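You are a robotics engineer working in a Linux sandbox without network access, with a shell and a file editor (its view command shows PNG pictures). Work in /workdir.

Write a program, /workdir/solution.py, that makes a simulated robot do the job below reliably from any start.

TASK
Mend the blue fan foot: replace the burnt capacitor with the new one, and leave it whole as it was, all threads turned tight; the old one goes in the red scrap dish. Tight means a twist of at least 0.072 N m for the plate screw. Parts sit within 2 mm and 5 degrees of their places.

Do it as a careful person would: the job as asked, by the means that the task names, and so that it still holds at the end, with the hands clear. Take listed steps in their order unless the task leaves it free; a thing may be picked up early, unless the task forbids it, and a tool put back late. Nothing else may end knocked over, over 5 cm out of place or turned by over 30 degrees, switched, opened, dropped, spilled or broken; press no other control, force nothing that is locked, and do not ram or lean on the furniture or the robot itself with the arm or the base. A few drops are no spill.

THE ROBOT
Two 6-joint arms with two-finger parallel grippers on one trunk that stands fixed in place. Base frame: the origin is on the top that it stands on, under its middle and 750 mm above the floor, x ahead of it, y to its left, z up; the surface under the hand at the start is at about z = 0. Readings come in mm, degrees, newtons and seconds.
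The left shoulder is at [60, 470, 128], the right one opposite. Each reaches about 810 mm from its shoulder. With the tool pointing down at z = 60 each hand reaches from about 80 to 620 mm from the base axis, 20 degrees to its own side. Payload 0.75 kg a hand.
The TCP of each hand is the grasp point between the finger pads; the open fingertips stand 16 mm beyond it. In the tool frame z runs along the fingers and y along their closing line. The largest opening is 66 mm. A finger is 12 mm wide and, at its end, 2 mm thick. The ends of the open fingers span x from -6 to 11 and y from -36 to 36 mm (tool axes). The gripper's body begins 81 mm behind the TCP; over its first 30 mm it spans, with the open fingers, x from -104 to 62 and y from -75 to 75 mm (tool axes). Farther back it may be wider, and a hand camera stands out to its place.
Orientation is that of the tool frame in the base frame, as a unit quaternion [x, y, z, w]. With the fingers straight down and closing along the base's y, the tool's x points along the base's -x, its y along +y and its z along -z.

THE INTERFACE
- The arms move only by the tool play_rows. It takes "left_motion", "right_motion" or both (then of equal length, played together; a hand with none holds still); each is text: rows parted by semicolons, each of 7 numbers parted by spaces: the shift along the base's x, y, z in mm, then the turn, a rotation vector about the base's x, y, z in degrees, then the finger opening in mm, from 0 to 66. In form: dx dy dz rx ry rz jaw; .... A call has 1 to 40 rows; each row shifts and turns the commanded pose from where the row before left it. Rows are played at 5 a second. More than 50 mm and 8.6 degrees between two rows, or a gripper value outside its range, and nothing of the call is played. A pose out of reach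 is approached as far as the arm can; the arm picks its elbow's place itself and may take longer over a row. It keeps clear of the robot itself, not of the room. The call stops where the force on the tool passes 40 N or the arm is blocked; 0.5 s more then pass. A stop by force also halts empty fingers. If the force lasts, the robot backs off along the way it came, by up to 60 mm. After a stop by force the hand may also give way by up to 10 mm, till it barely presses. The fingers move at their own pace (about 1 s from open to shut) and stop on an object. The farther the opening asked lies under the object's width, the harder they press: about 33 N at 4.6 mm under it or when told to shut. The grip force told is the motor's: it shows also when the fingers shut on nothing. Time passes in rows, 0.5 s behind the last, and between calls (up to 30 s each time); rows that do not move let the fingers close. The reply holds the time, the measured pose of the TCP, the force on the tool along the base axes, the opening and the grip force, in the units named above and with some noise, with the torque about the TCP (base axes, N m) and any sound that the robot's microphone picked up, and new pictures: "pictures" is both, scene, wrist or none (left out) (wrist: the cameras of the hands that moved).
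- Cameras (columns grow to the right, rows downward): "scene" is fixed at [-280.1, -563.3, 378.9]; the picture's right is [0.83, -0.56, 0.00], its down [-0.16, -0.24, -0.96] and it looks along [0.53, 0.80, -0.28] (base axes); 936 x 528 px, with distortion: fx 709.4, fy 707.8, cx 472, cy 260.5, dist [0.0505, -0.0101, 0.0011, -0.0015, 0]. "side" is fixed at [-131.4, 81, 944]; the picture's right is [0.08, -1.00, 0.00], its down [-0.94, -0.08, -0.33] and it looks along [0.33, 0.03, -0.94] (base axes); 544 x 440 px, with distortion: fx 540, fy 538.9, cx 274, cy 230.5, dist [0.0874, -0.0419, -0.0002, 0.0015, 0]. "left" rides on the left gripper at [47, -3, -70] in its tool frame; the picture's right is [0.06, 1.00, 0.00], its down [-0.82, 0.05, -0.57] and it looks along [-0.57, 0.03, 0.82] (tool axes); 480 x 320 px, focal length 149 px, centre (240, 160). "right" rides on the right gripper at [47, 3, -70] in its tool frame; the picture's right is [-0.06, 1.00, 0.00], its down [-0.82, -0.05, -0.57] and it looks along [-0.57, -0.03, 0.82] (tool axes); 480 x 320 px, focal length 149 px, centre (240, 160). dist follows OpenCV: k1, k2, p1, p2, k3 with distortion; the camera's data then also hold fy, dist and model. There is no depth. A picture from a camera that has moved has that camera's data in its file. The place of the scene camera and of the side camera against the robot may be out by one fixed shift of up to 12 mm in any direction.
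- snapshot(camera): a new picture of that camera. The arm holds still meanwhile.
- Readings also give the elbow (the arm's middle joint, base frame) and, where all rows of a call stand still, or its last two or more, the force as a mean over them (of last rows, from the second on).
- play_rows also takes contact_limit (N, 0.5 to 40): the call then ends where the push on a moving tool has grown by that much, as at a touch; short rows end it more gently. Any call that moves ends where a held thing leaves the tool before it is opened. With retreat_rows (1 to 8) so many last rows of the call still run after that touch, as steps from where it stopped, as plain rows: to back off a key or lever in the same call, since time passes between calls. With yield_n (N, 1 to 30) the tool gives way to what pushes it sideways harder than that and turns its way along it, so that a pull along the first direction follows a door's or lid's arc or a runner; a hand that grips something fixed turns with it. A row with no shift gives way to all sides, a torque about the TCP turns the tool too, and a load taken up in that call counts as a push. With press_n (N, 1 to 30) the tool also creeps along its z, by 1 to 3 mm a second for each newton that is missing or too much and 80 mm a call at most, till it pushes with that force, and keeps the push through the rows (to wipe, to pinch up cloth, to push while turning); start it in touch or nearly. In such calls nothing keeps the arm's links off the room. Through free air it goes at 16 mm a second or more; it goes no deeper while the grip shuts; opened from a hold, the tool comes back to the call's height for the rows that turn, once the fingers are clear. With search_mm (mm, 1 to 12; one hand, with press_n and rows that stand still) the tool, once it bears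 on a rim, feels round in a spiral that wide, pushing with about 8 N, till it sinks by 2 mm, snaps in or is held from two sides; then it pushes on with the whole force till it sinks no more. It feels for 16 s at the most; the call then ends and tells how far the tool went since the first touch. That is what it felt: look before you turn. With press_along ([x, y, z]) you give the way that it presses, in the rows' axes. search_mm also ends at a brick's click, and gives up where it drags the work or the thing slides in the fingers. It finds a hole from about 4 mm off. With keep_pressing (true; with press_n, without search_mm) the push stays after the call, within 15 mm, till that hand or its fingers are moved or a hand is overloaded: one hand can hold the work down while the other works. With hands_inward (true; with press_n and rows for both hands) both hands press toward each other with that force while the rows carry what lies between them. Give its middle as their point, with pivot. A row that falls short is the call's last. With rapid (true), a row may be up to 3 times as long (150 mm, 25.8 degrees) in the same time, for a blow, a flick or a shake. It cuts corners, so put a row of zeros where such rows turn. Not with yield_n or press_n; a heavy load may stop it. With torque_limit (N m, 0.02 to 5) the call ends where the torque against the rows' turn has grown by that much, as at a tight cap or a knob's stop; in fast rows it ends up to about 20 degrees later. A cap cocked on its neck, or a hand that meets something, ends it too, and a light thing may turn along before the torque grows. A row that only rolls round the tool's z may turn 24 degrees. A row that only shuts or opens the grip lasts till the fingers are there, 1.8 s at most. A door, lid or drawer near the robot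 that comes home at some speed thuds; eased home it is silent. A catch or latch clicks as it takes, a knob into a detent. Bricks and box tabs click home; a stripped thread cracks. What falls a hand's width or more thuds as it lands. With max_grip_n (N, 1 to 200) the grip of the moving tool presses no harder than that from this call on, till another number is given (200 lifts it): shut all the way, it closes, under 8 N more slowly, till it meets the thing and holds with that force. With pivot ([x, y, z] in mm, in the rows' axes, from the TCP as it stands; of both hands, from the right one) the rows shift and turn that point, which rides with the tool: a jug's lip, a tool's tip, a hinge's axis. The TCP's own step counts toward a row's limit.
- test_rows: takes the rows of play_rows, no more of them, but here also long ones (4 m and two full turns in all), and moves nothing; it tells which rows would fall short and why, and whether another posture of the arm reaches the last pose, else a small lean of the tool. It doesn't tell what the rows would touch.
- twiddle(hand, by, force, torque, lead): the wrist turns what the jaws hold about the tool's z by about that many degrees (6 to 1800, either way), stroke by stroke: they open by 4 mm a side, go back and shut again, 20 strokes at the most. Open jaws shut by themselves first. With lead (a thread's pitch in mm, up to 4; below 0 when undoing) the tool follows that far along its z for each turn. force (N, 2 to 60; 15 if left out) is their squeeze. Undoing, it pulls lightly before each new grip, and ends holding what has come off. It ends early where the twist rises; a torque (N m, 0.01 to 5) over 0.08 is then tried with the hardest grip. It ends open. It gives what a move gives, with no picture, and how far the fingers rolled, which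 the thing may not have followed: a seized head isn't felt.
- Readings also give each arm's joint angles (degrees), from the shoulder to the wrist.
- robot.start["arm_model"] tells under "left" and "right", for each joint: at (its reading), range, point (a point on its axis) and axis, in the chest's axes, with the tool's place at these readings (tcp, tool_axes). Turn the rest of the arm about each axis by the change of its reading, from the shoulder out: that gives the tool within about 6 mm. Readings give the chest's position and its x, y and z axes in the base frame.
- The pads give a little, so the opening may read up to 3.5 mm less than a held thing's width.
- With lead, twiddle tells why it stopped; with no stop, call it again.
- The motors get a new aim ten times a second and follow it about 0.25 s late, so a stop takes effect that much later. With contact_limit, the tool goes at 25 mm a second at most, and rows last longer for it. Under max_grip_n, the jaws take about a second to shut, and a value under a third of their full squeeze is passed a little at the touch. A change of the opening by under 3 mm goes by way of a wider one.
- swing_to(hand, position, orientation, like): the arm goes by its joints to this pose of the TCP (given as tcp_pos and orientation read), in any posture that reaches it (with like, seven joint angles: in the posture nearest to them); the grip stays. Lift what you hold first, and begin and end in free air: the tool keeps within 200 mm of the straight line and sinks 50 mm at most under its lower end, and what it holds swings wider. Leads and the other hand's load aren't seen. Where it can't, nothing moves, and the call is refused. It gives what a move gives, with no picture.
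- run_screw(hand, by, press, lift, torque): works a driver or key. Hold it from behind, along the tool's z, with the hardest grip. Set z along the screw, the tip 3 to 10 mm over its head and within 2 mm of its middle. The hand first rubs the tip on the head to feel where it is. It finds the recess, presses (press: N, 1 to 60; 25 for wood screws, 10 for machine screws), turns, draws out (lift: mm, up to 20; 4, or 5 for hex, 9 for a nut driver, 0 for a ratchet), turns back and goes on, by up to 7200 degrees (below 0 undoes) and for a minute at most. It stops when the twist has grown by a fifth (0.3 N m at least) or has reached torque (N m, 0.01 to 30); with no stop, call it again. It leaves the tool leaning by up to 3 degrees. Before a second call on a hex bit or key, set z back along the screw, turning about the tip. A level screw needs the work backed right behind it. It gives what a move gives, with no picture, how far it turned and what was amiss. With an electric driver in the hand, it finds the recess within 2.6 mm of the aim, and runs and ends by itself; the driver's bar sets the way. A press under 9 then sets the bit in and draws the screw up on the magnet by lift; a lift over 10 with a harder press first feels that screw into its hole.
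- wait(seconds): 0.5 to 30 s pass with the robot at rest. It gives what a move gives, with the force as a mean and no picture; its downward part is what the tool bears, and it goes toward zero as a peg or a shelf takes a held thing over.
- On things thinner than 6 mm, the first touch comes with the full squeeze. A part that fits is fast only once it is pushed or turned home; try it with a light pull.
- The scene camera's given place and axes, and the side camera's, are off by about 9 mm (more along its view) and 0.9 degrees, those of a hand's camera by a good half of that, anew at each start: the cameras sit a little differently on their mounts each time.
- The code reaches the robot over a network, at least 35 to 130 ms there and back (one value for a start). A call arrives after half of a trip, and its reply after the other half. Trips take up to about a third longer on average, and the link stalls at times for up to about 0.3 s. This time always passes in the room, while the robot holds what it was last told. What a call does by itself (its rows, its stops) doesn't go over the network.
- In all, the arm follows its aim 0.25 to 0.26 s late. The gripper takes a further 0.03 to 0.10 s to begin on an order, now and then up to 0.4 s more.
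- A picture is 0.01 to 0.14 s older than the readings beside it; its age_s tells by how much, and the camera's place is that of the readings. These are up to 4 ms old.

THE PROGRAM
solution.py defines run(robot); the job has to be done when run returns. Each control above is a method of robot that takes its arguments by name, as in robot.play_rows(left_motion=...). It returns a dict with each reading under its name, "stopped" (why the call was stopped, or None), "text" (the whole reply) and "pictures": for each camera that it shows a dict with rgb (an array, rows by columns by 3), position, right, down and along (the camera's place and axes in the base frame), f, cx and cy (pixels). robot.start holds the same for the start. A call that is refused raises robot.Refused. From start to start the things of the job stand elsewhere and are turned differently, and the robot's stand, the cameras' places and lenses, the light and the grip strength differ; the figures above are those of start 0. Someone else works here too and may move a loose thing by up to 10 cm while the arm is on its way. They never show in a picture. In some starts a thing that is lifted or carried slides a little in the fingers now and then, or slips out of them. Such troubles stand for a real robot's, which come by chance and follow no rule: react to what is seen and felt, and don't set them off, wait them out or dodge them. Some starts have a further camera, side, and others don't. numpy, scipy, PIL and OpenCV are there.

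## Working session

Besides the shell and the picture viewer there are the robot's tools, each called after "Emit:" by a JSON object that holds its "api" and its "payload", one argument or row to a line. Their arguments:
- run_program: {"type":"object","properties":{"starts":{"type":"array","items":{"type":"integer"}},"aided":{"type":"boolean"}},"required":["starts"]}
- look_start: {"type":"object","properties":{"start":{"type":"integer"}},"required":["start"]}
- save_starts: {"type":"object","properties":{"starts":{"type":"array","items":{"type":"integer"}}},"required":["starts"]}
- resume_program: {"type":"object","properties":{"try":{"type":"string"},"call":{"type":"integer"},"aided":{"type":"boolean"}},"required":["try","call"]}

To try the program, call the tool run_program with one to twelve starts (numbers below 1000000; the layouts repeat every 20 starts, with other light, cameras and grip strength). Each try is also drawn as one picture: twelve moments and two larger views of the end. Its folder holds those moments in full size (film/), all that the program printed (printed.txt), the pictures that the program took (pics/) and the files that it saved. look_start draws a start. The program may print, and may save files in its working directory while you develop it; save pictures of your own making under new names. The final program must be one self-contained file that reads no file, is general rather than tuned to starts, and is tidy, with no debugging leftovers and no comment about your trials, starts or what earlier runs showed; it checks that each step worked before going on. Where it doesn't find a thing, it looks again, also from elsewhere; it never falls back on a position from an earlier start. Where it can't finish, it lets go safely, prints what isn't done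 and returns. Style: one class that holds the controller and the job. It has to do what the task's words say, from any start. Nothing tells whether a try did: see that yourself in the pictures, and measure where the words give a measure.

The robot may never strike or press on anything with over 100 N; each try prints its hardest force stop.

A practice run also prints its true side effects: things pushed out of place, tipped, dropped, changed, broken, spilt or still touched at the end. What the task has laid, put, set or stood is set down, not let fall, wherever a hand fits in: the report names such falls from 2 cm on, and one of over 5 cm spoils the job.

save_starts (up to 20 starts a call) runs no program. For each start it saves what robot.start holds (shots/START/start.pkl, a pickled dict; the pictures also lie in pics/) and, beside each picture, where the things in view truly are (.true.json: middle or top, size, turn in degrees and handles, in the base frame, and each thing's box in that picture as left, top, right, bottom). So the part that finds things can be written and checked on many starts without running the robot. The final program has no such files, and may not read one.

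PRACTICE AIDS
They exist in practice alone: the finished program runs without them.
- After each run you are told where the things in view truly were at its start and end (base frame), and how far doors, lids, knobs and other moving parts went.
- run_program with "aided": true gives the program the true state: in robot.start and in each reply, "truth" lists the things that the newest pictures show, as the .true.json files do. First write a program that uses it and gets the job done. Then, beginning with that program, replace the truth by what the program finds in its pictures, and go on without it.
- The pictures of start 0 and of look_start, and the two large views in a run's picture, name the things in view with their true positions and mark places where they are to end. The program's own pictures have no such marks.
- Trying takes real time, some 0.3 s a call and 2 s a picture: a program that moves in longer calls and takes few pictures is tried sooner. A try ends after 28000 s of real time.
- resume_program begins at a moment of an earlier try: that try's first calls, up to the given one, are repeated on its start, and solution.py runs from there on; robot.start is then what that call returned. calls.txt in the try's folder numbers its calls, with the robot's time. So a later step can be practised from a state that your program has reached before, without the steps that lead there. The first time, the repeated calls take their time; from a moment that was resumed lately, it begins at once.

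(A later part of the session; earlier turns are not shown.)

Emit:
{"api": "run_program", "payload": {
  "starts": [360,361,362,363,364,365,366,367,368,369,370,371],
  "aided": true
}}

```text
start 360: the program ran to its end; ended at 1750 s after 922 calls; force stops 0; side effects: none; picture: runs/040_start360/film.png
truly, at the start (base frame, mm): bottom plate middle [185.0, 30.0, 55.0], turned -90.0 degrees; new capacitor middle [141.0, -163.0, 21.0], turned 171.0 degrees; plate screw middle [130.0, 85.0, 47.0], turned -90.0 degrees; plate screw middle [240.0, 85.0, 47.0], turned -90.0 degrees; plate screw middle [130.0, -25.0, 47.0], turned -90.0 degrees; plate screw middle [240.0, -25.0, 47.0], turned -90.0 degrees; red scrap dish top [255.0, 215.0, 12.0], turned -90.0 degrees; blue work shorts middle [390.0, -455.0, 29.0], its own corners (two of the hem, then the upper outer ends) [[356.0, -501.0, 2.0], [452.0, -490.0, 1.0], [458.0, -496.0, 35.0], [391.0, -542.0, 1.0]], the middle of its top edge [479.0, -444.0, 55.0], 24% lying open; red scrap dish middle [255.0, 215.0, 17.0], turned -90.0 degrees; fan foot leaflet middle [462.0, 77.0, 133.0], turned -86.0 degrees; cross screwdriver middle [255.0, -175.0, 112.0], turned 173.0 degrees; blue fan foot middle [185.0, 30.0, 30.0], turned -90.0 degrees; repair tray middle [185.0, 30.0, 42.0], turned -90.0 degrees
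truly, at the end (base frame, mm): bottom plate middle [186.0, 32.0, 54.0], turned -90.0 degrees; new capacitor middle [186.0, 33.0, 32.0], turned 90.0 degrees; plate screw middle [131.0, 88.0, 47.0], turned -31.0 degrees; plate screw middle [241.0, 88.0, 47.0], turned -42.0 degrees; plate screw middle [131.0, -22.0, 47.0], turned -80.0 degrees; plate screw middle [241.0, -22.0, 47.0], turned -72.0 degrees; burnt capacitor middle [252.0, 219.0, 25.0], turned -91.0 degrees; red scrap dish top [257.0, 217.0, 12.0], turned -91.0 degrees; cross screwdriver middle [255.0, -172.0, 112.0], turned -166.0 degrees; red scrap dish middle [257.0, 217.0, 17.0], turned -91.0 degrees; blue work shorts middle [390.0, -455.0, 29.0], its own corners (two of the hem, then the upper outer ends) [[356.0, -501.0, 2.0], [452.0, -490.0, 1.0], [458.0, -496.0, 35.0], [391.0, -542.0, 1.0]], the middle of its top edge [479.0, -444.0, 55.0], 24% lying open; blue fan foot middle [186.0, 33.0, 30.0], turned -90.0 degrees; repair tray middle [186.0, 32.0, 42.0], turned -90.0 degrees; fan foot leaflet middle [462.0, 77.0, 133.0], turned -86.0 degrees
Trouble with fitting the new capacitor: the new capacitor doesn't snap into its socket.
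Trouble with tightening the screws: a screw doesn't get tight.
The fan foot is mended.

start 361: the program ran to its end; ended at 974 s after 450 calls; force stops 0; side effects: none; picture: runs/040_start361/film.png
truly, at the start (base frame, mm): bottom plate middle [185.0, 30.0, 55.0], turned -90.0 degrees; new capacitor middle [323.0, -64.0, 13.0], turned 53.0 degrees; plate screw middle [130.0, 85.0, 47.0], turned -90.0 degrees; plate screw middle [240.0, 85.0, 47.0], turned -90.0 degrees; plate screw middle [130.0, -25.0, 47.0], turned -90.0 degrees; plate screw middle [240.0, -25.0, 47.0], turned -90.0 degrees; red scrap dish top [240.0, 176.0, 12.0], turned 151.0 degrees; cross screwdriver middle [255.0, -175.0, 112.0], turned 173.0 degrees; blue fan foot middle [185.0, 30.0, 30.0], turned -90.0 degrees; repair tray middle [185.0, 30.0, 42.0], turned -90.0 degrees; fan foot leaflet middle [472.0, 103.0, 133.0], turned -89.0 degrees; red scrap dish middle [240.0, 176.0, 17.0], turned 151.0 degrees
truly, at the end (base frame, mm): bottom plate middle [88.0, 179.0, 20.0], turned -87.0 degrees; new capacitor middle [331.0, -70.0, 20.0], turned 59.0 degrees; plate screw middle [32.0, 231.0, 12.0], turned 60.0 degrees; plate screw middle [140.0, 236.0, 12.0], turned 41.0 degrees; plate screw middle [37.0, 122.0, 12.0], turned -51.0 degrees; plate screw middle [146.0, 125.0, 15.0], turned -84.0 degrees; burnt capacitor middle [248.0, 104.0, 25.0], turned -86.0 degrees; red scrap dish top [248.0, 105.0, 12.0], turned 153.0 degrees; cross screwdriver middle [275.0, -250.0, 112.0], turned 177.0 degrees; blue work shorts middle [390.0, -455.0, 29.0], its own corners (two of the hem, then the upper outer ends) [[356.0, -501.0, 2.0], [452.0, -490.0, 1.0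], [458.0, -496.0, 35.0], [391.0, -542.0, 1.0]], the middle of its top edge [479.0, -444.0, 55.0], 24% lying open; red scrap dish middle [248.0, 105.0, 17.0], turned 153.0 degrees; repair tray middle [198.0, -47.0, 42.0], turned -88.0 degrees; blue fan foot middle [198.0, -46.0, 30.0], turned -88.0 degrees; fan foot leaflet middle [472.0, 103.0, 133.0], turned -89.0 degrees
Trouble with fitting the new capacitor: the new capacitor doesn't snap into its socket.
Trouble with fitting the new capacitor: the new capacitor doesn't snap into its socket.
Trouble with fitting the new capacitor: a pose is out of the right arm's reach.
Trouble with fitting the new capacitor: a pose is out of the right arm's reach.
Trouble with fitting the new capacitor: a pose is out of the right arm's reach.
Not done: fitting the new capacitor, putting the plate back, running the screws in, tightening the screws, putting the screwdriver back, sliding the tray back

start 362: the program ran to its end; ended at 1420 s after 627 calls; force stops 0; side effects: none; picture: runs/040_start362/film.png
truly, at the start (base frame, mm): bottom plate middle [185.0, 30.0, 55.0], turned -90.0 degrees; new capacitor middle [229.0, -117.0, 21.0], turned 30.0 degrees; plate screw middle [130.0, 85.0, 47.0], turned -90.0 degrees; plate screw middle [240.0, 85.0, 47.0], turned -90.0 degrees; plate screw middle [130.0, -25.0, 47.0], turned -90.0 degrees; plate screw middle [240.0, -25.0, 47.0], turned -90.0 degrees; red scrap dish top [126.0, 179.0, 12.0], turned -60.0 degrees; cross screwdriver middle [257.0, -175.0, 112.0], turned 176.0 degrees; blue fan foot middle [185.0, 30.0, 30.0], turned -90.0 degrees; repair tray middle [185.0, 30.0, 42.0], turned -90.0 degrees; fan foot leaflet middle [466.0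, 172.0, 133.0], turned -96.0 degrees; red scrap dish middle [126.0, 179.0, 17.0], turned -60.0 degrees
truly, at the end (base frame, mm): bottom plate middle [185.0, 29.0, 54.0], turned -89.0 degrees; new capacitor middle [185.0, 29.0, 32.0], turned 91.0 degrees; plate screw middle [129.0, 83.0, 47.0], turned 14.0 degrees; plate screw middle [239.0, 86.0, 47.0], turned -14.0 degrees; plate screw middle [131.0, -27.0, 47.0], turned -39.0 degrees; plate screw middle [241.0, -24.0, 47.0], turned -22.0 degrees; burnt capacitor middle [123.0, 178.0, 25.0], turned -87.0 degrees; red scrap dish top [124.0, 179.0, 12.0], turned -58.0 degrees; cross screwdriver middle [260.0, -174.0, 112.0], turned -161.0 degrees; red scrap dish middle [124.0, 179.0, 17.0], turned -58.0 degrees; blue work shorts middle [390.0, -455.0, 29.0], its own corners (two of the hem, then the upper outer ends) [[356.0, -501.0, 2.0], [452.0, -490.0, 1.0], [458.0, -496.0, 35.0], [391.0, -542.0, 1.0]], the middle of its top edge [479.0, -444.0, 55.0], 24% lying open; fan foot leaflet middle [466.0, 172.0, 133.0], turned -96.0 degrees; blue fan foot middle [185.0, 29.0, 30.0], turned -89.0 degrees; repair tray middle [185.0, 29.0, 42.0], turned -89.0 degrees
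The fan foot is mended.

start 363: the program ran to its end; ended at 1467 s after 704 calls; force stops 0; side effects: none; picture: runs/040_start363/film.png
truly, at the start (base frame, mm): bottom plate middle [185.0, 30.0, 55.0], turned -90.0 degrees; new capacitor middle [340.0, -65.0, 13.0], turned 160.0 degrees; plate screw middle [130.0, 85.0, 47.0], turned -90.0 degrees; plate screw middle [240.0, 85.0, 47.0], turned -90.0 degrees; plate screw middle [130.0, -25.0, 47.0], turned -90.0 degrees; plate screw middle [240.0, -25.0, 47.0], turned -90.0 degrees; red scrap dish top [137.0, 180.0, 12.0], turned 98.0 degrees; cross screwdriver middle [255.0, -175.0, 112.0], turned 173.0 degrees; blue fan foot middle [185.0, 30.0, 30.0], turned -90.0 degrees; repair tray middle [185.0, 30.0, 42.0], turned -90.0 degrees; fan foot leaflet middle [466.0, 115.0, 133.0], turned -90.0 degrees; red scrap dish middle [137.0, 180.0, 17.0], turned 98.0 degrees
truly, at the end (base frame, mm): bottom plate middle [187.0, -43.0, 55.0], turned -89.0 degrees; new capacitor middle [340.0, -65.0, 13.0], turned 160.0 degrees; plate screw middle [133.0, 14.0, 52.0], turned -11.0 degrees; plate screw middle [241.0, 14.0, 52.0], turned -31.0 degrees; plate screw middle [122.0, -88.0, 54.0], turned 58.0 degrees; plate screw middle [243.0, -96.0, 52.0], turned 72.0 degrees; red scrap dish top [137.0, 113.0, 12.0], turned 99.0 degrees; cross screwdriver middle [261.0, -245.0, 112.0], turned 176.0 degrees; blue work shorts middle [390.0, -455.0, 29.0], its own corners (two of the hem, then the upper outer ends) [[356.0, -501.0, 2.0], [452.0, -490.0, 1.0], [458.0, -496.0, 35.0], [391.0, -542.0, 1.0]], the middle of its top edge [479.0, -444.0, 55.0], 24% lying open; red scrap dish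 middle [137.0, 113.0, 17.0], turned 99.0 degrees; repair tray middle [186.0, -41.0, 42.0], turned -89.0 degrees; blue fan foot middle [187.0, -42.0, 30.0], turned -89.0 degrees; fan foot leaflet middle [466.0, 115.0, 133.0], turned -90.0 degrees
Trouble with taking the plate off: a screw still held the plate.
Trouble with taking the plate off: a screw still held the plate.
Trouble with taking the plate off: a screw's head can't be gripped.
Trouble with taking the plate off: a screw's head can't be gripped.
Trouble with taking the plate off: a screw's head can't be gripped.
Not done: taking the plate off, putting the burnt capacitor in the dish, fitting the new capacitor, putting the plate back, running the screws in, tightening the screws, putting the screwdriver back, sliding the tray back

start 364: the program ran to its end; ended at 1627 s after 727 calls; force stops 0; side effects: none; picture: runs/040_start364/film.png
truly, at the start (base frame, mm): bottom plate middle [185.0, 30.0, 55.0], turned -90.0 degrees; new capacitor middle [141.0, -118.0, 21.0], turned -107.0 degrees; plate screw middle [130.0, 85.0, 47.0], turned -90.0 degrees; plate screw middle [240.0, 85.0, 47.0], turned -90.0 degrees; plate screw middle [130.0, -25.0, 47.0], turned -90.0 degrees; plate screw middle [240.0, -25.0, 47.0], turned -90.0 degrees; red scrap dish top [255.0, 215.0, 12.0], turned -90.0 degrees; cross screwdriver middle [257.0, -175.0, 112.0], turned 176.0 degrees; fan foot leaflet middle [440.0, 93.0, 133.0], turned -94.0 degrees; blue fan foot middle [185.0, 30.0, 30.0], turned -90.0 degrees; repair tray middle [185.0, 30.0, 42.0], turned -90.0 degrees; red scrap dish middle [255.0, 215.0, 17.0], turned -90.0 degrees
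truly, at the end (base frame, mm): bottom plate middle [183.0, -61.0, 55.0], turned -90.0 degrees; new capacitor middle [139.0, -207.0, 21.0], turned -108.0 degrees; plate screw middle [127.0, -7.0, 52.0], turned 16.0 degrees; plate screw middle [237.0, -5.0, 52.0], turned 150.0 degrees; plate screw middle [129.0, -117.0, 52.0], turned 149.0 degrees; plate screw middle [239.0, -115.0, 52.0], turned 99.0 degrees; red scrap dish top [253.0, 131.0, 12.0], turned -89.0 degrees; cross screwdriver middle [254.0, -266.0, 112.0], turned 157.0 degrees; blue work shorts middle [390.0, -455.0, 29.0], its own corners (two of the hem, then the upper outer ends) [[356.0, -501.0, 2.0], [452.0, -490.0, 1.0], [458.0, -496.0, 35.0], [391.0, -542.0, 1.0]], the middle of its top edge [479.0, -444.0, 55.0], 24% lying open; red scrap dish middle [253.0, 131.0, 17.0], turned -89.0 degrees; repair tray middle [183.0, -60.0, 42.0], turned -90.0 degrees; blue fan foot middle [183.0, -61.0, 30.0], turned -89.0 degrees; fan foot leaflet middle [440.0, 93.0, 133.0], turned -94.0 degrees
Trouble with taking the plate off: a screw still held the plate.
Trouble with taking the plate off: a screw still held the plate.
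Trouble with taking the plate off: a screw still held the plate.
Trouble with taking the plate off: a screw still held the plate.
Trouble with taking the plate off: a screw still held the plate.
Not done: taking the plate off, putting the burnt capacitor in the dish, fitting the new capacitor, putting the plate back, running the screws in, tightening the screws, putting the screwdriver back, sliding the tray back

start 365: the program ran to its end; ended at 1598 s after 747 calls; force stops 0; side effects: none; picture: runs/040_start365/film.png
truly, at the start (base frame, mm): bottom plate middle [185.0, 30.0, 55.0], turned -90.0 degrees; new capacitor middle [320.0, -15.0, 13.0], turned -86.0 degrees; plate screw middle [130.0, 85.0, 47.0], turned -90.0 degrees; plate screw middle [240.0, 85.0, 47.0], turned -90.0 degrees; plate screw middle [130.0, -25.0, 47.0], turned -90.0 degrees; plate screw middle [240.0, -25.0, 47.0], turned -90.0 degrees; red scrap dish top [255.0, 215.0, 12.0], turned -90.0 degrees; cross screwdriver middle [257.0, -175.0, 112.0], turned 176.0 degrees; fan foot leaflet middle [459.0, 144.0, 133.0], turned -86.0 degrees; red scrap dish middle [255.0, 215.0, 17.0], turned -90.0 degrees; blue fan foot middle [185.0, 30.0, 30.0], turned -90.0 degrees; repair tray middle [185.0, 30.0, 42.0], turned -90.0 degrees
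truly, at the end (base frame, mm): bottom plate middle [181.0, -41.0, 55.0], turned -89.0 degrees; new capacitor middle [320.0, -15.0, 13.0], turned -86.0 degrees; plate screw middle [128.0, 16.0, 52.0], turned 170.0 degrees; plate screw middle [235.0, 14.0, 52.0], turned 22.0 degrees; plate screw middle [121.0, -89.0, 54.0], turned 64.0 degrees; plate screw middle [237.0, -96.0, 52.0], turned 16.0 degrees; red scrap dish top [250.0, 149.0, 12.0], turned -89.0 degrees; cross screwdriver middle [254.0, -246.0, 112.0], turned 173.0 degrees; red scrap dish middle [250.0, 149.0, 17.0], turned -89.0 degrees; blue work shorts middle [391.0, -455.0, 29.0], its own corners (two of the hem, then the upper outer ends) [[356.0, -501.0, 2.0], [453.0, -490.0, 1.0], [458.0, -496.0, 35.0], [391.0, -542.0, 1.0]], the middle of its top edge [479.0, -444.0, 55.0], 24% lying open; fan foot leaflet middle [459.0, 144.0, 133.0], turned -86.0 degrees; repair tray middle [181.0, -42.0, 42.0], turned -89.0 degrees; blue fan foot middle [181.0, -42.0, 30.0], turned -89.0 degrees
Trouble with taking the plate off: a screw still held the plate.
Trouble with taking the plate off: a screw still held the plate.
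Trouble with taking the plate off: a screw still held the plate.
Trouble with taking the plate off: a screw's head can't be gripped.
Trouble with taking the plate off: a screw's head can't be gripped.
Not done: taking the plate off, putting the burnt capacitor in the dish, fitting the new capacitor, putting the plate back, running the screws in, tightening the screws, putting the screwdriver back, sliding the tray back

start 366: the program ran to its end; ended at 2513 s after 1383 calls; force stops 0; side effects: none; picture: runs/040_start366/film.png
truly, at the start (base frame, mm): bottom plate middle [185.0, 30.0, 55.0], turned -90.0 degrees; new capacitor middle [337.0, 8.0, 13.0], turned 95.0 degrees; plate screw middle [130.0, 85.0, 47.0], turned -90.0 degrees; plate screw middle [240.0, 85.0, 47.0], turned -90.0 degrees; plate screw middle [130.0, -25.0, 47.0], turned -90.0 degrees; plate screw middle [240.0, -25.0, 47.0], turned -90.0 degrees; red scrap dish top [218.0, 185.0, 12.0], turned 9.0 degrees; cross screwdriver middle [257.0, -175.0, 112.0], turned 176.0 degrees; blue fan foot middle [185.0, 30.0, 30.0], turned -90.0 degrees; repair tray middle [185.0, 30.0, 42.0], turned -90.0 degrees; fan foot leaflet middle [470.0, 69.0, 133.0], turned -90.0 degrees; red scrap dish middle [218.0, 185.0, 17.0], turned 9.0 degrees
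truly, at the end (base frame, mm): bottom plate middle [191.0, -61.0, 63.0], turned -90.0 degrees; new capacitor middle [188.0, -60.0, 41.0], turned 89.0 degrees; plate screw middle [136.0, -5.0, 62.0], turned -29.0 degrees; plate screw middle [245.0, -6.0, 49.0], turned -18.0 degrees; plate screw middle [135.0, -115.0, 62.0], turned -14.0 degrees; plate screw middle [244.0, -116.0, 49.0], turned -13.0 degrees; burnt capacitor middle [219.0, 99.0, 25.0], turned -89.0 degrees; red scrap dish top [220.0, 100.0, 12.0], turned 10.0 degrees; cross screwdriver middle [199.0, -293.0, 19.0], turned 48.0 degrees; blue work shorts middle [391.0, -455.0, 29.0], its own corners (two of the hem, then the upper outer ends) [[356.0, -501.0, 2.0], [453.0, -490.0, 1.0], [458.0, -496.0, 35.0], [391.0, -542.0, 1.0]], the middle of its top edge [479.0, -444.0, 55.0], 24% lying open; red scrap dish middle [220.0, 100.0, 17.0], turned 10.0 degrees; blue fan foot middle [188.0, -60.0, 39.0], turned -90.0 degrees; repair tray middle [190.0, -60.0, 42.0], turned -89.0 degrees; fan foot leaflet middle [470.0, 69.0, 133.0], turned -90.0 degrees
Trouble with fitting the new capacitor: the new capacitor doesn't snap into its socket.
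Trouble with tightening the screws: a screw doesn't get tight.
Trouble with tightening the screws: a screw doesn't get tight.
Trouble with tightening the screws: a screw doesn't get tight.
Trouble with tightening the screws: a screw doesn't get tight.
Trouble with tightening the screws: a screw doesn't get tight.
Not done: tightening the screws, putting the screwdriver back, sliding the tray back

start 367: the program ran to its end; ended at 1200 s after 509 calls; force stops 0; side effects: none; picture: runs/040_start367/film.png
truly, at the start (base frame, mm): bottom plate middle [185.0, 80.0, 55.0], turned -90.0 degrees; new capacitor middle [248.0, -62.0, 21.0], turned -102.0 degrees; plate screw middle [130.0, 135.0, 47.0], turned -90.0 degrees; plate screw middle [240.0, 135.0, 47.0], turned -90.0 degrees; plate screw middle [130.0, 25.0, 47.0], turned -90.0 degrees; plate screw middle [240.0, 25.0, 47.0], turned -90.0 degrees; red scrap dish top [255.0, 265.0, 12.0], turned -90.0 degrees; blue work shorts middle [390.0, -405.0, 29.0], its own corners (two of the hem, then the upper outer ends) [[356.0, -451.0, 2.0], [452.0, -440.0, 1.0], [458.0, -446.0, 35.0], [391.0, -492.0, 1.0]], the middle of its top edge [479.0, -394.0, 55.0], 24% lying open; red scrap dish middle [255.0, 265.0, 17.0], turned -90.0 degrees; fan foot leaflet middle [444.0, 173.0, 133.0], turned -91.0 degrees; cross screwdriver middle [257.0, -125.0, 112.0], turned 176.0 degrees; blue fan foot middle [185.0, 80.0, 30.0], turned -90.0 degrees; repair tray middle [185.0, 80.0, 42.0], turned -90.0 degrees
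truly, at the end (base frame, mm): bottom plate middle [187.0, -48.0, 55.0], turned -89.0 degrees; new capacitor middle [186.0, -47.0, 32.0], turned -89.0 degrees; plate screw middle [130.0, 7.0, 47.0], turned 5.0 degrees; plate screw middle [240.0, 9.0, 47.0], turned 41.0 degrees; plate screw middle [132.0, -103.0, 47.0], turned 6.0 degrees; plate screw middle [242.0, -101.0, 47.0], turned 1.0 degrees; burnt capacitor middle [256.0, 145.0, 25.0], turned -88.0 degrees; red scrap dish top [253.0, 145.0, 12.0], turned -89.0 degrees; blue work shorts middle [390.0, -405.0, 29.0], its own corners (two of the hem, then the upper outer ends) [[356.0, -451.0, 2.0], [452.0, -440.0, 1.0], [458.0, -446.0, 35.0], [391.0, -492.0, 1.0]], the middle of its top edge [479.0, -394.0, 55.0], 24% lying open; red scrap dish middle [253.0, 145.0, 17.0], turned -89.0 degrees; cross screwdriver middle [275.0, -132.0, 19.0], turned -135.0 degrees; fan foot leaflet middle [444.0, 173.0, 133.0], turned -91.0 degrees; repair tray middle [185.0, -46.0, 42.0], turned -89.0 degrees; blue fan foot middle [186.0, -47.0, 30.0], turned -89.0 degrees
Trouble with tightening the screws: the load slipped out of the right hand.
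Trouble with tightening the screws: the screwdriver isn't found.
Trouble with tightening the screws: the screwdriver isn't found.
Trouble with tightening the screws: the screwdriver isn't found.
Trouble with tightening the screws: the screwdriver isn't found.
Not done: tightening the screws, putting the screwdriver back, sliding the tray back

start 368: the program ran to its end; ended at 1661 s after 736 calls; force stops 0; side effects: none; picture: runs/040_start368/film.png
truly, at the start (base frame, mm): bottom plate middle [185.0, 80.0, 55.0], turned -90.0 degrees; new capacitor middle [183.0, -119.0, 21.0], turned 70.0 degrees; plate screw middle [130.0, 135.0, 47.0], turned -90.0 degrees; plate screw middle [240.0, 135.0, 47.0], turned -90.0 degrees; plate screw middle [130.0, 25.0, 47.0], turned -90.0 degrees; plate screw middle [240.0, 25.0, 47.0], turned -90.0 degrees; red scrap dish top [217.0, 218.0, 12.0], turned 5.0 degrees; blue work shorts middle [390.0, -405.0, 29.0], its own corners (two of the hem, then the upper outer ends) [[356.0, -451.0, 2.0], [452.0, -440.0, 1.0], [458.0, -446.0, 35.0], [391.0, -492.0, 1.0]], the middle of its top edge [479.0, -394.0, 55.0], 24% lying open; red scrap dish middle [217.0, 218.0, 17.0], turned 5.0 degrees; fan foot leaflet middle [473.0, 156.0, 133.0], turned -78.0 degrees; cross screwdriver middle [257.0, -125.0, 112.0], turned 176.0 degrees; blue fan foot middle [185.0, 80.0, 30.0], turned -90.0 degrees; repair tray middle [185.0, 80.0, 42.0], turned -90.0 degrees
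truly, at the end (base frame, mm): bottom plate middle [185.0, -49.0, 55.0], turned -89.0 degrees; new capacitor middle [186.0, -247.0, 21.0], turned 71.0 degrees; plate screw middle [129.0, 5.0, 52.0], turned 18.0 degrees; plate screw middle [239.0, 8.0, 52.0], turned 26.0 degrees; plate screw middle [132.0, -105.0, 52.0], turned 147.0 degrees; plate screw middle [242.0, -102.0, 52.0], turned -129.0 degrees; red scrap dish top [216.0, 97.0, 12.0], turned 6.0 degrees; cross screwdriver middle [258.0, -253.0, 112.0], turned 157.0 degrees; blue work shorts middle [390.0, -405.0, 29.0], its own corners (two of the hem, then the upper outer ends) [[356.0, -451.0, 2.0], [452.0, -440.0, 1.0], [458.0, -446.0, 35.0], [391.0, -492.0, 1.0]], the middle of its top edge [479.0, -394.0, 55.0], 24% lying open; red scrap dish middle [216.0, 97.0, 17.0], turned 6.0 degrees; repair tray middle [186.0, -49.0, 42.0], turned -89.0 degrees; blue fan foot middle [186.0, -49.0, 30.0], turned -88.0 degrees; fan foot leaflet middle [473.0, 156.0, 133.0], turned -78.0 degrees
Trouble with taking the plate off: a screw still held the plate.
Trouble with taking the plate off: a screw still held the plate.
Trouble with taking the plate off: a screw still held the plate.
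Trouble with taking the plate off: a screw still held the plate.
Trouble with taking the plate off: a screw still held the plate.
Not done: taking the plate off, putting the burnt capacitor in the dish, fitting the new capacitor, putting the plate back, running the screws in, tightening the screws, putting the screwdriver back, sliding the tray back

start 369: the program ran to its end; ended at 2457 s after 1280 calls; force stops 0; side effects: none; picture: runs/040_start369/film.png
truly, at the start (base frame, mm): bottom plate middle [185.0, 30.0, 55.0], turned -90.0 degrees; new capacitor middle [138.0, -158.0, 21.0], turned -127.0 degrees; plate screw middle [130.0, 85.0, 47.0], turned -90.0 degrees; plate screw middle [240.0, 85.0, 47.0], turned -90.0 degrees; plate screw middle [130.0, -25.0, 47.0], turned -90.0 degrees; plate screw middle [240.0, -25.0, 47.0], turned -90.0 degrees; red scrap dish top [255.0, 215.0, 12.0], turned -90.0 degrees; blue work shorts middle [390.0, -455.0, 29.0], its own corners (two of the hem, then the upper outer ends) [[356.0, -501.0, 2.0], [452.0, -490.0, 1.0], [458.0, -496.0, 35.0], [391.0, -542.0, 1.0]], the middle of its top edge [479.0, -444.0, 55.0], 24% lying open; red scrap dish middle [255.0, 215.0, 17.0], turned -90.0 degrees; cross screwdriver middle [257.0, -175.0, 112.0], turned 176.0 degrees; fan foot leaflet middle [452.0, 54.0, 133.0], turned -81.0 degrees; blue fan foot middle [185.0, 30.0, 30.0], turned -90.0 degrees; repair tray middle [185.0, 30.0, 42.0], turned -90.0 degrees
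truly, at the end (base frame, mm): bottom plate middle [156.0, -16.0, 55.0], turned -90.0 degrees; new capacitor middle [157.0, -15.0, 32.0], turned -90.0 degrees; plate screw middle [101.0, 40.0, 47.0], turned 32.0 degrees; plate screw middle [211.0, 40.0, 47.0], turned 143.0 degrees; plate screw middle [102.0, -70.0, 47.0], turned -25.0 degrees; plate screw middle [212.0, -70.0, 47.0], turned 51.0 degrees; burnt capacitor middle [232.0, 167.0, 25.0], turned -90.0 degrees; red scrap dish top [223.0, 176.0, 12.0], turned -89.0 degrees; red scrap dish middle [223.0, 176.0, 17.0], turned -89.0 degrees; cross screwdriver middle [335.0, -236.0, 8.0], turned -117.0 degrees; blue work shorts middle [390.0, -455.0, 29.0], its own corners (two of the hem, then the upper outer ends) [[356.0, -501.0, 2.0], [452.0, -490.0, 1.0], [458.0, -496.0, 35.0], [391.0, -542.0, 1.0]], the middle of its top edge [479.0, -444.0, 55.0], 24% lying open; repair tray middle [156.0, -15.0, 42.0], turned -89.0 degrees; blue fan foot middle [157.0, -15.0, 30.0], turned -90.0 degrees; fan foot leaflet middle [452.0, 54.0, 133.0], turned -81.0 degrees
Trouble with putting the plate back: the load slipped out of the left hand.
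Trouble with putting the plate back: the plate's rib can't be gripped.
Trouble with putting the plate back: the plate's rib can't be gripped.
Trouble with tightening the screws: a screw doesn't get tight.
Trouble with tightening the screws: a screw doesn't get tight.
Trouble with tightening the screws: a screw doesn't get tight.
Trouble with tightening the screws: a screw doesn't get tight.
Trouble with tightening the screws: a screw doesn't get tight.
Not done: tightening the screws, putting the screwdriver back, sliding the tray back

start 370: the program ran to its end; ended at 1585 s after 721 calls; force stops 0; side effects: none; picture: runs/040_start370/film.png
truly, at the start (base frame, mm): bottom plate middle [185.0, 30.0, 55.0], turned -90.0 degrees; new capacitor middle [174.0, -180.0, 21.0], turned 84.0 degrees; plate screw middle [130.0, 85.0, 47.0], turned -90.0 degrees; plate screw middle [240.0, 85.0, 47.0], turned -90.0 degrees; plate screw middle [130.0, -25.0, 47.0], turned -90.0 degrees; plate screw middle [240.0, -25.0, 47.0], turned -90.0 degrees; red scrap dish top [228.0, 177.0, 12.0], turned 156.0 degrees; cross screwdriver middle [257.0, -175.0, 112.0], turned 176.0 degrees; blue fan foot middle [185.0, 30.0, 30.0], turned -90.0 degrees; repair tray middle [185.0, 30.0, 42.0], turned -90.0 degrees; fan foot leaflet middle [447.0, 140.0, 133.0], turned -96.0 degrees; red scrap dish middle [228.0, 177.0, 17.0], turned 156.0 degrees
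truly, at the end (base frame, mm): bottom plate middle [182.0, -47.0, 55.0], turned -88.0 degrees; new capacitor middle [174.0, -255.0, 21.0], turned 85.0 degrees; plate screw middle [126.0, 7.0, 52.0], turned 127.0 degrees; plate screw middle [236.0, 11.0, 52.0], turned -152.0 degrees; plate screw middle [130.0, -102.0, 52.0], turned 39.0 degrees; plate screw middle [239.0, -99.0, 52.0], turned 99.0 degrees; red scrap dish top [225.0, 106.0, 12.0], turned 157.0 degrees; cross screwdriver middle [255.0, -250.0, 112.0], turned 162.0 degrees; blue work shorts middle [390.0, -455.0, 29.0], its own corners (two of the hem, then the upper outer ends) [[356.0, -501.0, 2.0], [452.0, -490.0, 1.0], [458.0, -496.0, 35.0], [391.0, -542.0, 1.0]], the middle of its top edge [479.0, -444.0, 55.0], 24% lying open; red scrap dish middle [225.0, 106.0, 17.0], turned 157.0 degrees; fan foot leaflet middle [447.0, 140.0, 133.0], turned -96.0 degrees; repair tray middle [183.0, -46.0, 42.0], turned -89.0 degrees; blue fan foot middle [183.0, -46.0, 30.0], turned -88.0 degrees
Trouble with taking the plate off: a screw still held the plate.
Trouble with taking the plate off: a screw still held the plate.
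Trouble with taking the plate off: the load slipped out of the left hand.
Trouble with taking the plate off: a screw still held the plate.
Trouble with taking the plate off: a screw still held the plate.
Not done: taking the plate off, putting the burnt capacitor in the dish, fitting the new capacitor, putting the plate back, running the screws in, tightening the screws, putting the screwdriver back, sliding the tray back

start 371: the program ran to its end; ended at 1563 s after 712 calls; force stops 0; side effects: none; picture: runs/040_start371/film.png
truly, at the start (base frame, mm): bottom plate middle [185.0, 30.0, 55.0], turned -90.0 degrees; new capacitor middle [329.0, 78.0, 13.0], turned 18.0 degrees; plate screw middle [130.0, 85.0, 47.0], turned -90.0 degrees; plate screw middle [240.0, 85.0, 47.0], turned -90.0 degrees; plate screw middle [130.0, -25.0, 47.0], turned -90.0 degrees; plate screw middle [240.0, -25.0, 47.0], turned -90.0 degrees; red scrap dish top [151.0, 176.0, 12.0], turned 24.0 degrees; cross screwdriver middle [257.0, -175.0, 112.0], turned 176.0 degrees; fan foot leaflet middle [472.0, 24.0, 133.0], turned -93.0 degrees; blue fan foot middle [185.0, 30.0, 30.0], turned -90.0 degrees; repair tray middle [185.0, 30.0, 42.0], turned -90.0 degrees; red scrap dish middle [151.0, 176.0, 17.0], turned 24.0 degrees
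truly, at the end (base frame, mm): bottom plate middle [184.0, -42.0, 55.0], turned -90.0 degrees; new capacitor middle [329.0, 78.0, 13.0], turned 18.0 degrees; plate screw middle [129.0, 12.0, 52.0], turned -153.0 degrees; plate screw middle [239.0, 14.0, 52.0], turned -2.0 degrees; plate screw middle [130.0, -97.0, 52.0], turned -160.0 degrees; plate screw middle [240.0, -96.0, 52.0], turned 7.0 degrees; red scrap dish top [150.0, 108.0, 12.0], turned 24.0 degrees; cross screwdriver middle [257.0, -247.0, 112.0], turned 162.0 degrees; blue work shorts middle [391.0, -455.0, 29.0], its own corners (two of the hem, then the upper outer ends) [[356.0, -501.0, 2.0], [453.0, -490.0, 1.0], [458.0, -496.0, 35.0], [391.0, -542.0, 1.0]], the middle of its top edge [479.0, -444.0, 55.0], 24% lying open; red scrap dish middle [150.0, 108.0, 17.0], turned 24.0 degrees; repair tray middle [185.0, -42.0, 42.0], turned -89.0 degrees; blue fan foot middle [185.0, -42.0, 30.0], turned -89.0 degrees
Trouble with taking the plate off: a screw still held the plate.
Trouble with taking the plate off: a screw still held the plate.
Trouble with taking the plate off: a screw still held the plate.
Trouble with taking the plate off: a screw still held the plate.
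Trouble with taking the plate off: a screw still held the plate.
Not done: taking the plate off, putting the burnt capacitor in the dish, fitting the new capacitor, putting the plate back, running the screws in, tightening the screws, putting the screwdriver back, sliding the tray back
```

```bash
cd /workdir; for r in 039 040; do for d in runs/${r}_*; do grep -h ' rim ' $d/dbg.txt | head -2 | sed "s|^|${d: -3} |" | cut -c1-150; done; done
```

```text
340 #182 rim 0.46976638 [-14.92  -1.25  62.10] [ 1.50 -3.60 -1.60] blue fa 185 -42 30 y-89 t0
341 #186 rim 0.5433072 [-15.27   0.40  56.79] [ 1.90 -6.00 -1.40] blue fa 184 -47 30 y-89 t0
343 #184 rim 0.5283443 [-14.04  -1.41  58.78] [ 0.90 -2.00 -2.20] blue fa 186 -42 30 y-89 t0
344 #182 rim 0.56995386 [-12.60   0.30  59.37] [ 1.10 -6.20 -1.90] blue fa 187 -51 30 y-90 t0
345 #181 rim 0.5841316 [-16.22  -0.38  60.98] [ 1.00 -5.10 -1.70] blue fa 185 -47 30 y-88 t0
352 #181 rim 0.5563099 [-16.76  -0.84  57.56] [ 1.60 -5.70 -2.10] blue fa 187 -44 30 y-90 t0
354 #190 rim 0.58844286 [-11.50  -2.45  61.36] [ 1.80 -5.20 -1.20] blue fa 187 -44 30 y-89 t0
355 #185 rim 0.54988915 [-15.17  -0.75  59.21] [ 1.00 -5.20 -1.50] blue fa 184 -45 30 y-89 t0
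357 #187 rim 0.43225178 [-14.28  -0.18  58.42] [-0.20  0.10 -1.90] blue fa 184 -41 30 y-89 t0
358 #180 rim 0.5544984 [-15.10   0.22  58.61] [ 0.20 -4.70 -2.20] blue fa 185 -36 30 y-89 t0
359 #185 rim 0.4982917 [-13.48  -0.90  59.15] [ 0.80 -5.40 -1.30] blue fa 185 -47 30 y-89 t0
360 #186 rim 0.42700037 [-11.75  -1.17  59.41] [ 1.10 -4.20 -2.50] blue fa 187 -42 30 y-89 t0
361 #186 rim 0.58899266 [-18.67  -0.78  55.14] [ 2.10 -5.30 -1.70] blue fa 188 -48 30 y-88 t0
362 #185 rim 0.62045234 [-17.62  -1.97  59.78] [ 0.90 -4.10 -2.50] blue fa 187 -43 30 y-89 t0
363 #202 rim 0.019013977 [-2.28 -0.32 58.10] [ 4.30 -4.60 -3.30] blue fa 185 -40 32 y-89 t1
363 #311 rim 0.2624801 [-1.29 -0.63 57.40] [ 4.70 -6.30 -2.40] blue fa 185 -40 36 y-88 t2
364 #191 rim 0.32881263 [-3.52  0.33 59.79] [ 4.50 -5.20 -3.30] blue fa 185 -53 33 y-89 t2
364 #321 rim 0.26865515 [-1.94  0.42 57.99] [ 4.50 -2.40 -5.10] blue fa 183 -59 35 y-89 t1
365 #231 rim 0.2571896 [-2.51 -0.13 57.17] [ 3.60 -5.80 -4.40] blue fa 182 -43 34 y-89 t1
365 #338 rim 0.09683752 [-1.80 -0.54 62.29] [ 4.20 -4.90 -3.30] blue fa 182 -43 34 y-89 t2
366 #183 rim 0.5953836 [-13.81   0.70  56.33] [ 2.20 -6.40 -0.80] blue fa 185 -46 30 y-89 t0
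367 #188 rim 0.5130172 [-17.25  -2.50  60.19] [ 0.90 -1.90 -2.20] blue fa 186 -42 30 y-89 t0
368 #188 rim 0.35975605 [-3.52 -0.49 59.21] [ 3.00 -6.60 -2.60] blue fa 185 -48 32 y-90 t1
368 #323 rim 0.22803639 [-0.25  0.96 56.72] [ 5.30 -6.20 -4.30] blue fa 185 -48 32 y-89 t1
369 #184 rim 0.5409215 [-17.44  -1.41  60.72] [ 0.80 -3.80 -1.90] blue fa 186 -47 30 y-90 t0
370 #198 rim 0.40214127 [-4.59  2.29 59.73] [ 4.30 -2.90 -2.10] blue fa 185 -44 31 y-90 t1
370 #340 rim 0.41526818 [-2.07  0.97 62.63] [ 5.70 -6.80 -2.40] blue fa 183 -47 34 y-89 t2
371 #180 rim 0.0006511638 [-3.80  0.85 62.59] [ 4.70 -3.10 -4.00] blue fa 185 -43 33 y-89 t2
371 #289 rim 0.3915918 [-2.36 -0.47 60.92] [ 3.60 -4.20 -3.70] blue fa 185 -43 35 y-89 t3
```

```bash
cd /workdir && for s in 360 362 366 367 369; do echo == $s; grep -E 'TQ|tighten|FAIL' runs/040_start$s/dbg.txt | grep -v DONE| head -24 | cut -c1-170; done
```

```text
== 360
#317 FAIL 8 fit_new_capacitor:1193 RuntimeError: the new capacitor doesn't snap into its socket
TQ 5:0.10/1 6:0.14/1 7:0.13/2 8:0.13/3 9:0.13/3 10:0.14/5 11:0.11/6 12:0.14/7 13:0.18/8 14:0.21/9 j6 13.3
#570 tighten [ 55.00 -55.00] [ 0.11  0.33 51.67] [-0.24 -0.06 50.57] True 41
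TQ 4:0.12/0 5:0.10/1 6:0.14/2 7:0.17/3 8:0.13/4 9:0.15/5 10:0.15/6 11:0.15/7 12:0.13/8 13:0.17/9 14:0.19/10 j6 13.3
#617 tighten [-55.00  55.00] [ 0.97  0.11 48.86] [-2.23 -2.84 47.70] True 92
TQ 5:0.19/1 6:0.16/2 7:0.14/3 9:0.12/4 10:0.11/5 11:0.15/7 12:0.15/8 13:0.14/8 14:0.16/9 j6 13.0
#663 tighten [55.00 55.00] [ 1.02  0.33 61.71] [-0.30 -5.36 58.70] True 88
TQ 6:0.11/0 7:0.20/1 8:0.17/2 9:0.16/3 10:0.24/4 j6 8.9
#699 tighten [55.00 55.00] [ 1.38  0.92 61.24] [ 1.93 -4.62 57.82] True 100
#722 tighten [55.00 55.00] [-0.06 -4.67 44.10] [-7.07 -6.51 44.07] False 179
#742 tighten [55.00 55.00] [-1.29  0.67 48.75] [-6.87 -4.03 44.53] False 179
#765 tighten [55.00 55.00] [ 0.19  1.95 49.04] [-7.17 -2.41 44.72] False 179
#786 tighten [55.00 55.00] [ 0.34 -3.54 45.03] [-5.75 -2.67 48.72] False 179
#791 FAIL 16 tighten:1289 RuntimeError: a screw doesn't get tight
TQ  j6 13.0
#830 tighten [55.00 55.00] [-0.09  0.31 47.05] [ 0.58  0.55 46.21] True 20
TQ 7:0.27/1 j6 5.8
#860 tighten [-55.00 -55.00] [ 0.14  1.20 48.52] [ 0.53  0.59 47.59] True 57
== 362
TQ 3:0.13/0 4:0.33/1 j6 2.7
#473 tighten [ 55.00 -55.00] [ 0.44 -0.18 51.66] [ 0.79 -0.35 50.77] True 92
TQ 5:0.23/0 j6 3.8
#499 tighten [-55.00  55.00] [-0.32  0.47 51.96] [-0.05  0.28 50.93] True 55
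TQ 3:0.15/1 4:0.27/1 j6 2.9
#526 tighten [55.00 55.00] [-0.83  0.44 48.84] [-0.64  0.52 47.72] True 87
TQ 5:0.10/1 7:0.13/3 8:0.16/4 9:0.10/5 10:0.12/6 12:0.29/7 j6 10.9
#563 tighten [-55.00 -55.00] [ 0.65  0.75 51.43] [-1.00  1.04 48.86] True 105
== 366
#313 FAIL 8 fit_new_capacitor:1193 RuntimeError: the new capacitor doesn't snap into its socket
TQ 4:0.15/0 5:0.25/1 j6 4.0
#570 tighten [ 55.00 -55.00] [-0.22 -0.02 52.00] [-2.19 -1.62 50.89] True 80
TQ 5:0.13/1 6:0.15/2 7:0.17/3 8:0.15/3 9:0.14/4 10:0.12/5 11:0.12/6 12:0.18/7 13:0.19/8 14:0.22/9 j6 13.2
#609 tighten [-55.00  55.00] [-0.25 -1.39 52.79] [-2.02 -2.33 50.69] True 88
TQ 2:0.12/0 3:0.13/1 j6 13.8
#648 tighten [55.00 55.00] [ 2.71  0.66 63.78] [-8.61  1.98 56.85] True 178
#666 tighten [55.00 55.00] [-0.86 -1.43 45.65] [-1.12 -2.35 43.02] False 179
#688 tighten [55.00 55.00] [ 1.28 -1.57 43.71] [ 0.03 -1.45 42.49] False 179
#707 tighten [55.00 55.00] [-1.98 -1.24 43.97] [-2.21 -0.05 45.33] False 179
#726 tighten [55.00 55.00] [-0.78 -1.74 44.70] [-2.19  0.47 45.98] False 179
#746 tighten [55.00 55.00] [-0.52 -2.41 42.59] [-5.05 -0.25 43.48] False 179
#751 FAIL 16 tighten:1289 RuntimeError: a screw doesn't get tight
#773 tighten [55.00 55.00] [-0.94 -3.79 40.41] [ 0.90 -2.68 40.56] False 180
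#793 tighten [55.00 55.00] [-1.25 -3.03 42.56] [ 2.62 -7.85 42.00] False 180
#813 tighten [55.00 55.00] [ 0.90 -2.34 45.72] [ 3.52 -2.85 42.15] False 180
#835 tighten [55.00 55.00] [-1.40 -3.34 39.55] [ 2.49 -4.40 38.07] False 180
#854 tighten [55.00 55.00] [-0.35 -1.17 42.71] [ 1.51 -0.63 41.23] False 180
#872 tighten [55.00 55.00] [-0.80 -2.97 41.90] [-2.84 -2.45 40.29] False 180
#877 FAIL 16 tighten:1289 RuntimeError: a screw doesn't get tight
#897 tighten [55.00 55.00] [-0.68 -3.61 42.36] [-2.76 -3.43 47.20] False 180
#915 tighten [55.00 55.00] [-0.28 -1.55 44.22] [-1.55  0.03 46.79] False 180
#937 tighten [55.00 55.00] [ 1.02 -2.56 42.52] [ 0.10 -1.43 43.13] False 179
#955 tighten [55.00 55.00] [-1.51 -2.15 45.27] [-2.12 -3.05 44.85] False 179
== 367
#462 FAIL 14 play:412 < play:1451 < <genexpr>:442 < follow:442 < travel:486 < tighten:1271 RuntimeError: the load slipped out of the right hand
#473 FAIL 14 find_driver:1217 < take_driver:1220 < tighten:1268 RuntimeError: the screwdriver isn't found
#484 FAIL 14 find_driver:1217 < take_driver:1220 < tighten:1268 RuntimeError: the screwdriver isn't found
#495 FAIL 14 find_driver:1217 < take_driver:1220 < tighten:1268 RuntimeError: the screwdriver isn't found
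#506 FAIL 14 find_driver:1217 < take_driver:1220 < tighten:1268 RuntimeError: the screwdriver isn't found
== 369
#327 FAIL 9 play:412 < play:1451 < <genexpr>:442 < follow:442 < move:453 < move:1411 < carry:457 < carry:1473 < carry_plate:975 < put_plate_back:1019 RuntimeError: the lo
#351 FAIL 9 require:47 < grip_plate:910 < pick_plate:968 < put_plate_back:1015 RuntimeError: the plate's rib can't be gripped
#376 FAIL 9 require:47 < grip_plate:910 < pick_plate:968 < put_plate_back:1015 RuntimeError: the plate's rib can't be gripped
TQ 7:0.14/1 8:0.17/2 9:0.15/3 10:0.15/4 11:0.17/5 12:0.14/6 13:0.23/7 j6 11.7
#582 tighten [ 55.00 -55.00] [ 0.33  0.26 52.10] [-1.76 -1.33 51.51] True 97
#599 tighten [-55.00  55.00] [-0.05  0.64 57.09] [ 1.19 -5.29 46.87] False 179
#616 tighten [-55.00  55.00] [-0.54  1.06 56.31] [-5.96 -3.76 49.44] False 179
#633 tighten [-55.00  55.00] [ 1.51 -0.14 55.84] [ 1.58 -2.51 49.06] False 179
#652 tighten [-55.00  55.00] [-3.16 -0.03 44.93] [ 4.17 -3.04 44.86] False 180
TQ 7:0.11/0 9:0.19/0 10:0.14/0 11:0.14/0 12:0.17/0 13:0.16/0 14:0.14/0 j6 12.9
#690 tighten [-55.00  55.00] [-0.91  4.82 55.08] [-7.63 -6.90 44.48] True 164
#708 tighten [-55.00  55.00] [-1.33 -1.23 54.90] [ 0.03 -6.08 48.91] False 179
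#713 FAIL 15 tighten:1289 RuntimeError: a screw doesn't get tight
TQ 4:0.15/0 6:0.14/0 7:0.15/0 8:0.11/0 9:0.11/0 10:0.11/0 11:0.13/0 j6 13.6
#757 tighten [-55.00  55.00] [-3.75 -0.38 44.05] [  3.53 -11.41  44.45] True 161
#773 tighten [-55.00  55.00] [-0.55 -0.89 54.97] [-5.44 -6.33 50.76] False 180
#789 tighten [-55.00  55.00] [ 1.36  0.08 54.97] [-2.12 -5.64 50.42] False 180
TQ 4:0.10/0 5:0.11/0 6:0.15/0 7:0.11/0 8:0.13/0 10:0.11/0 11:0.11/0 13:0.11/0 14:0.10/0 j6 13.7
#835 tighten [-55.00  55.00] [-3.48 -0.47 43.95] [  0.37 -11.04  44.59] True 163
#853 tighten [-55.00  55.00] [-0.06  2.41 55.13] [-9.65 -3.81 46.23] False 180
#869 tighten [-55.00  55.00] [-0.77 -1.55 54.59] [-1.11 -5.12 48.82] False 179
#874 FAIL 15 tighten:1289 RuntimeError: a screw doesn't get tight
TQ 5:0.10/0 6:0.14/0 7:0.14/0 12:0.11/1 13:0.18/1 14:0.17/1 j6 13.6
#914 tighten [-55.00  55.00] [ 0.12  3.51 53.97] [-11.00  -4.28  43.66] True 172
```

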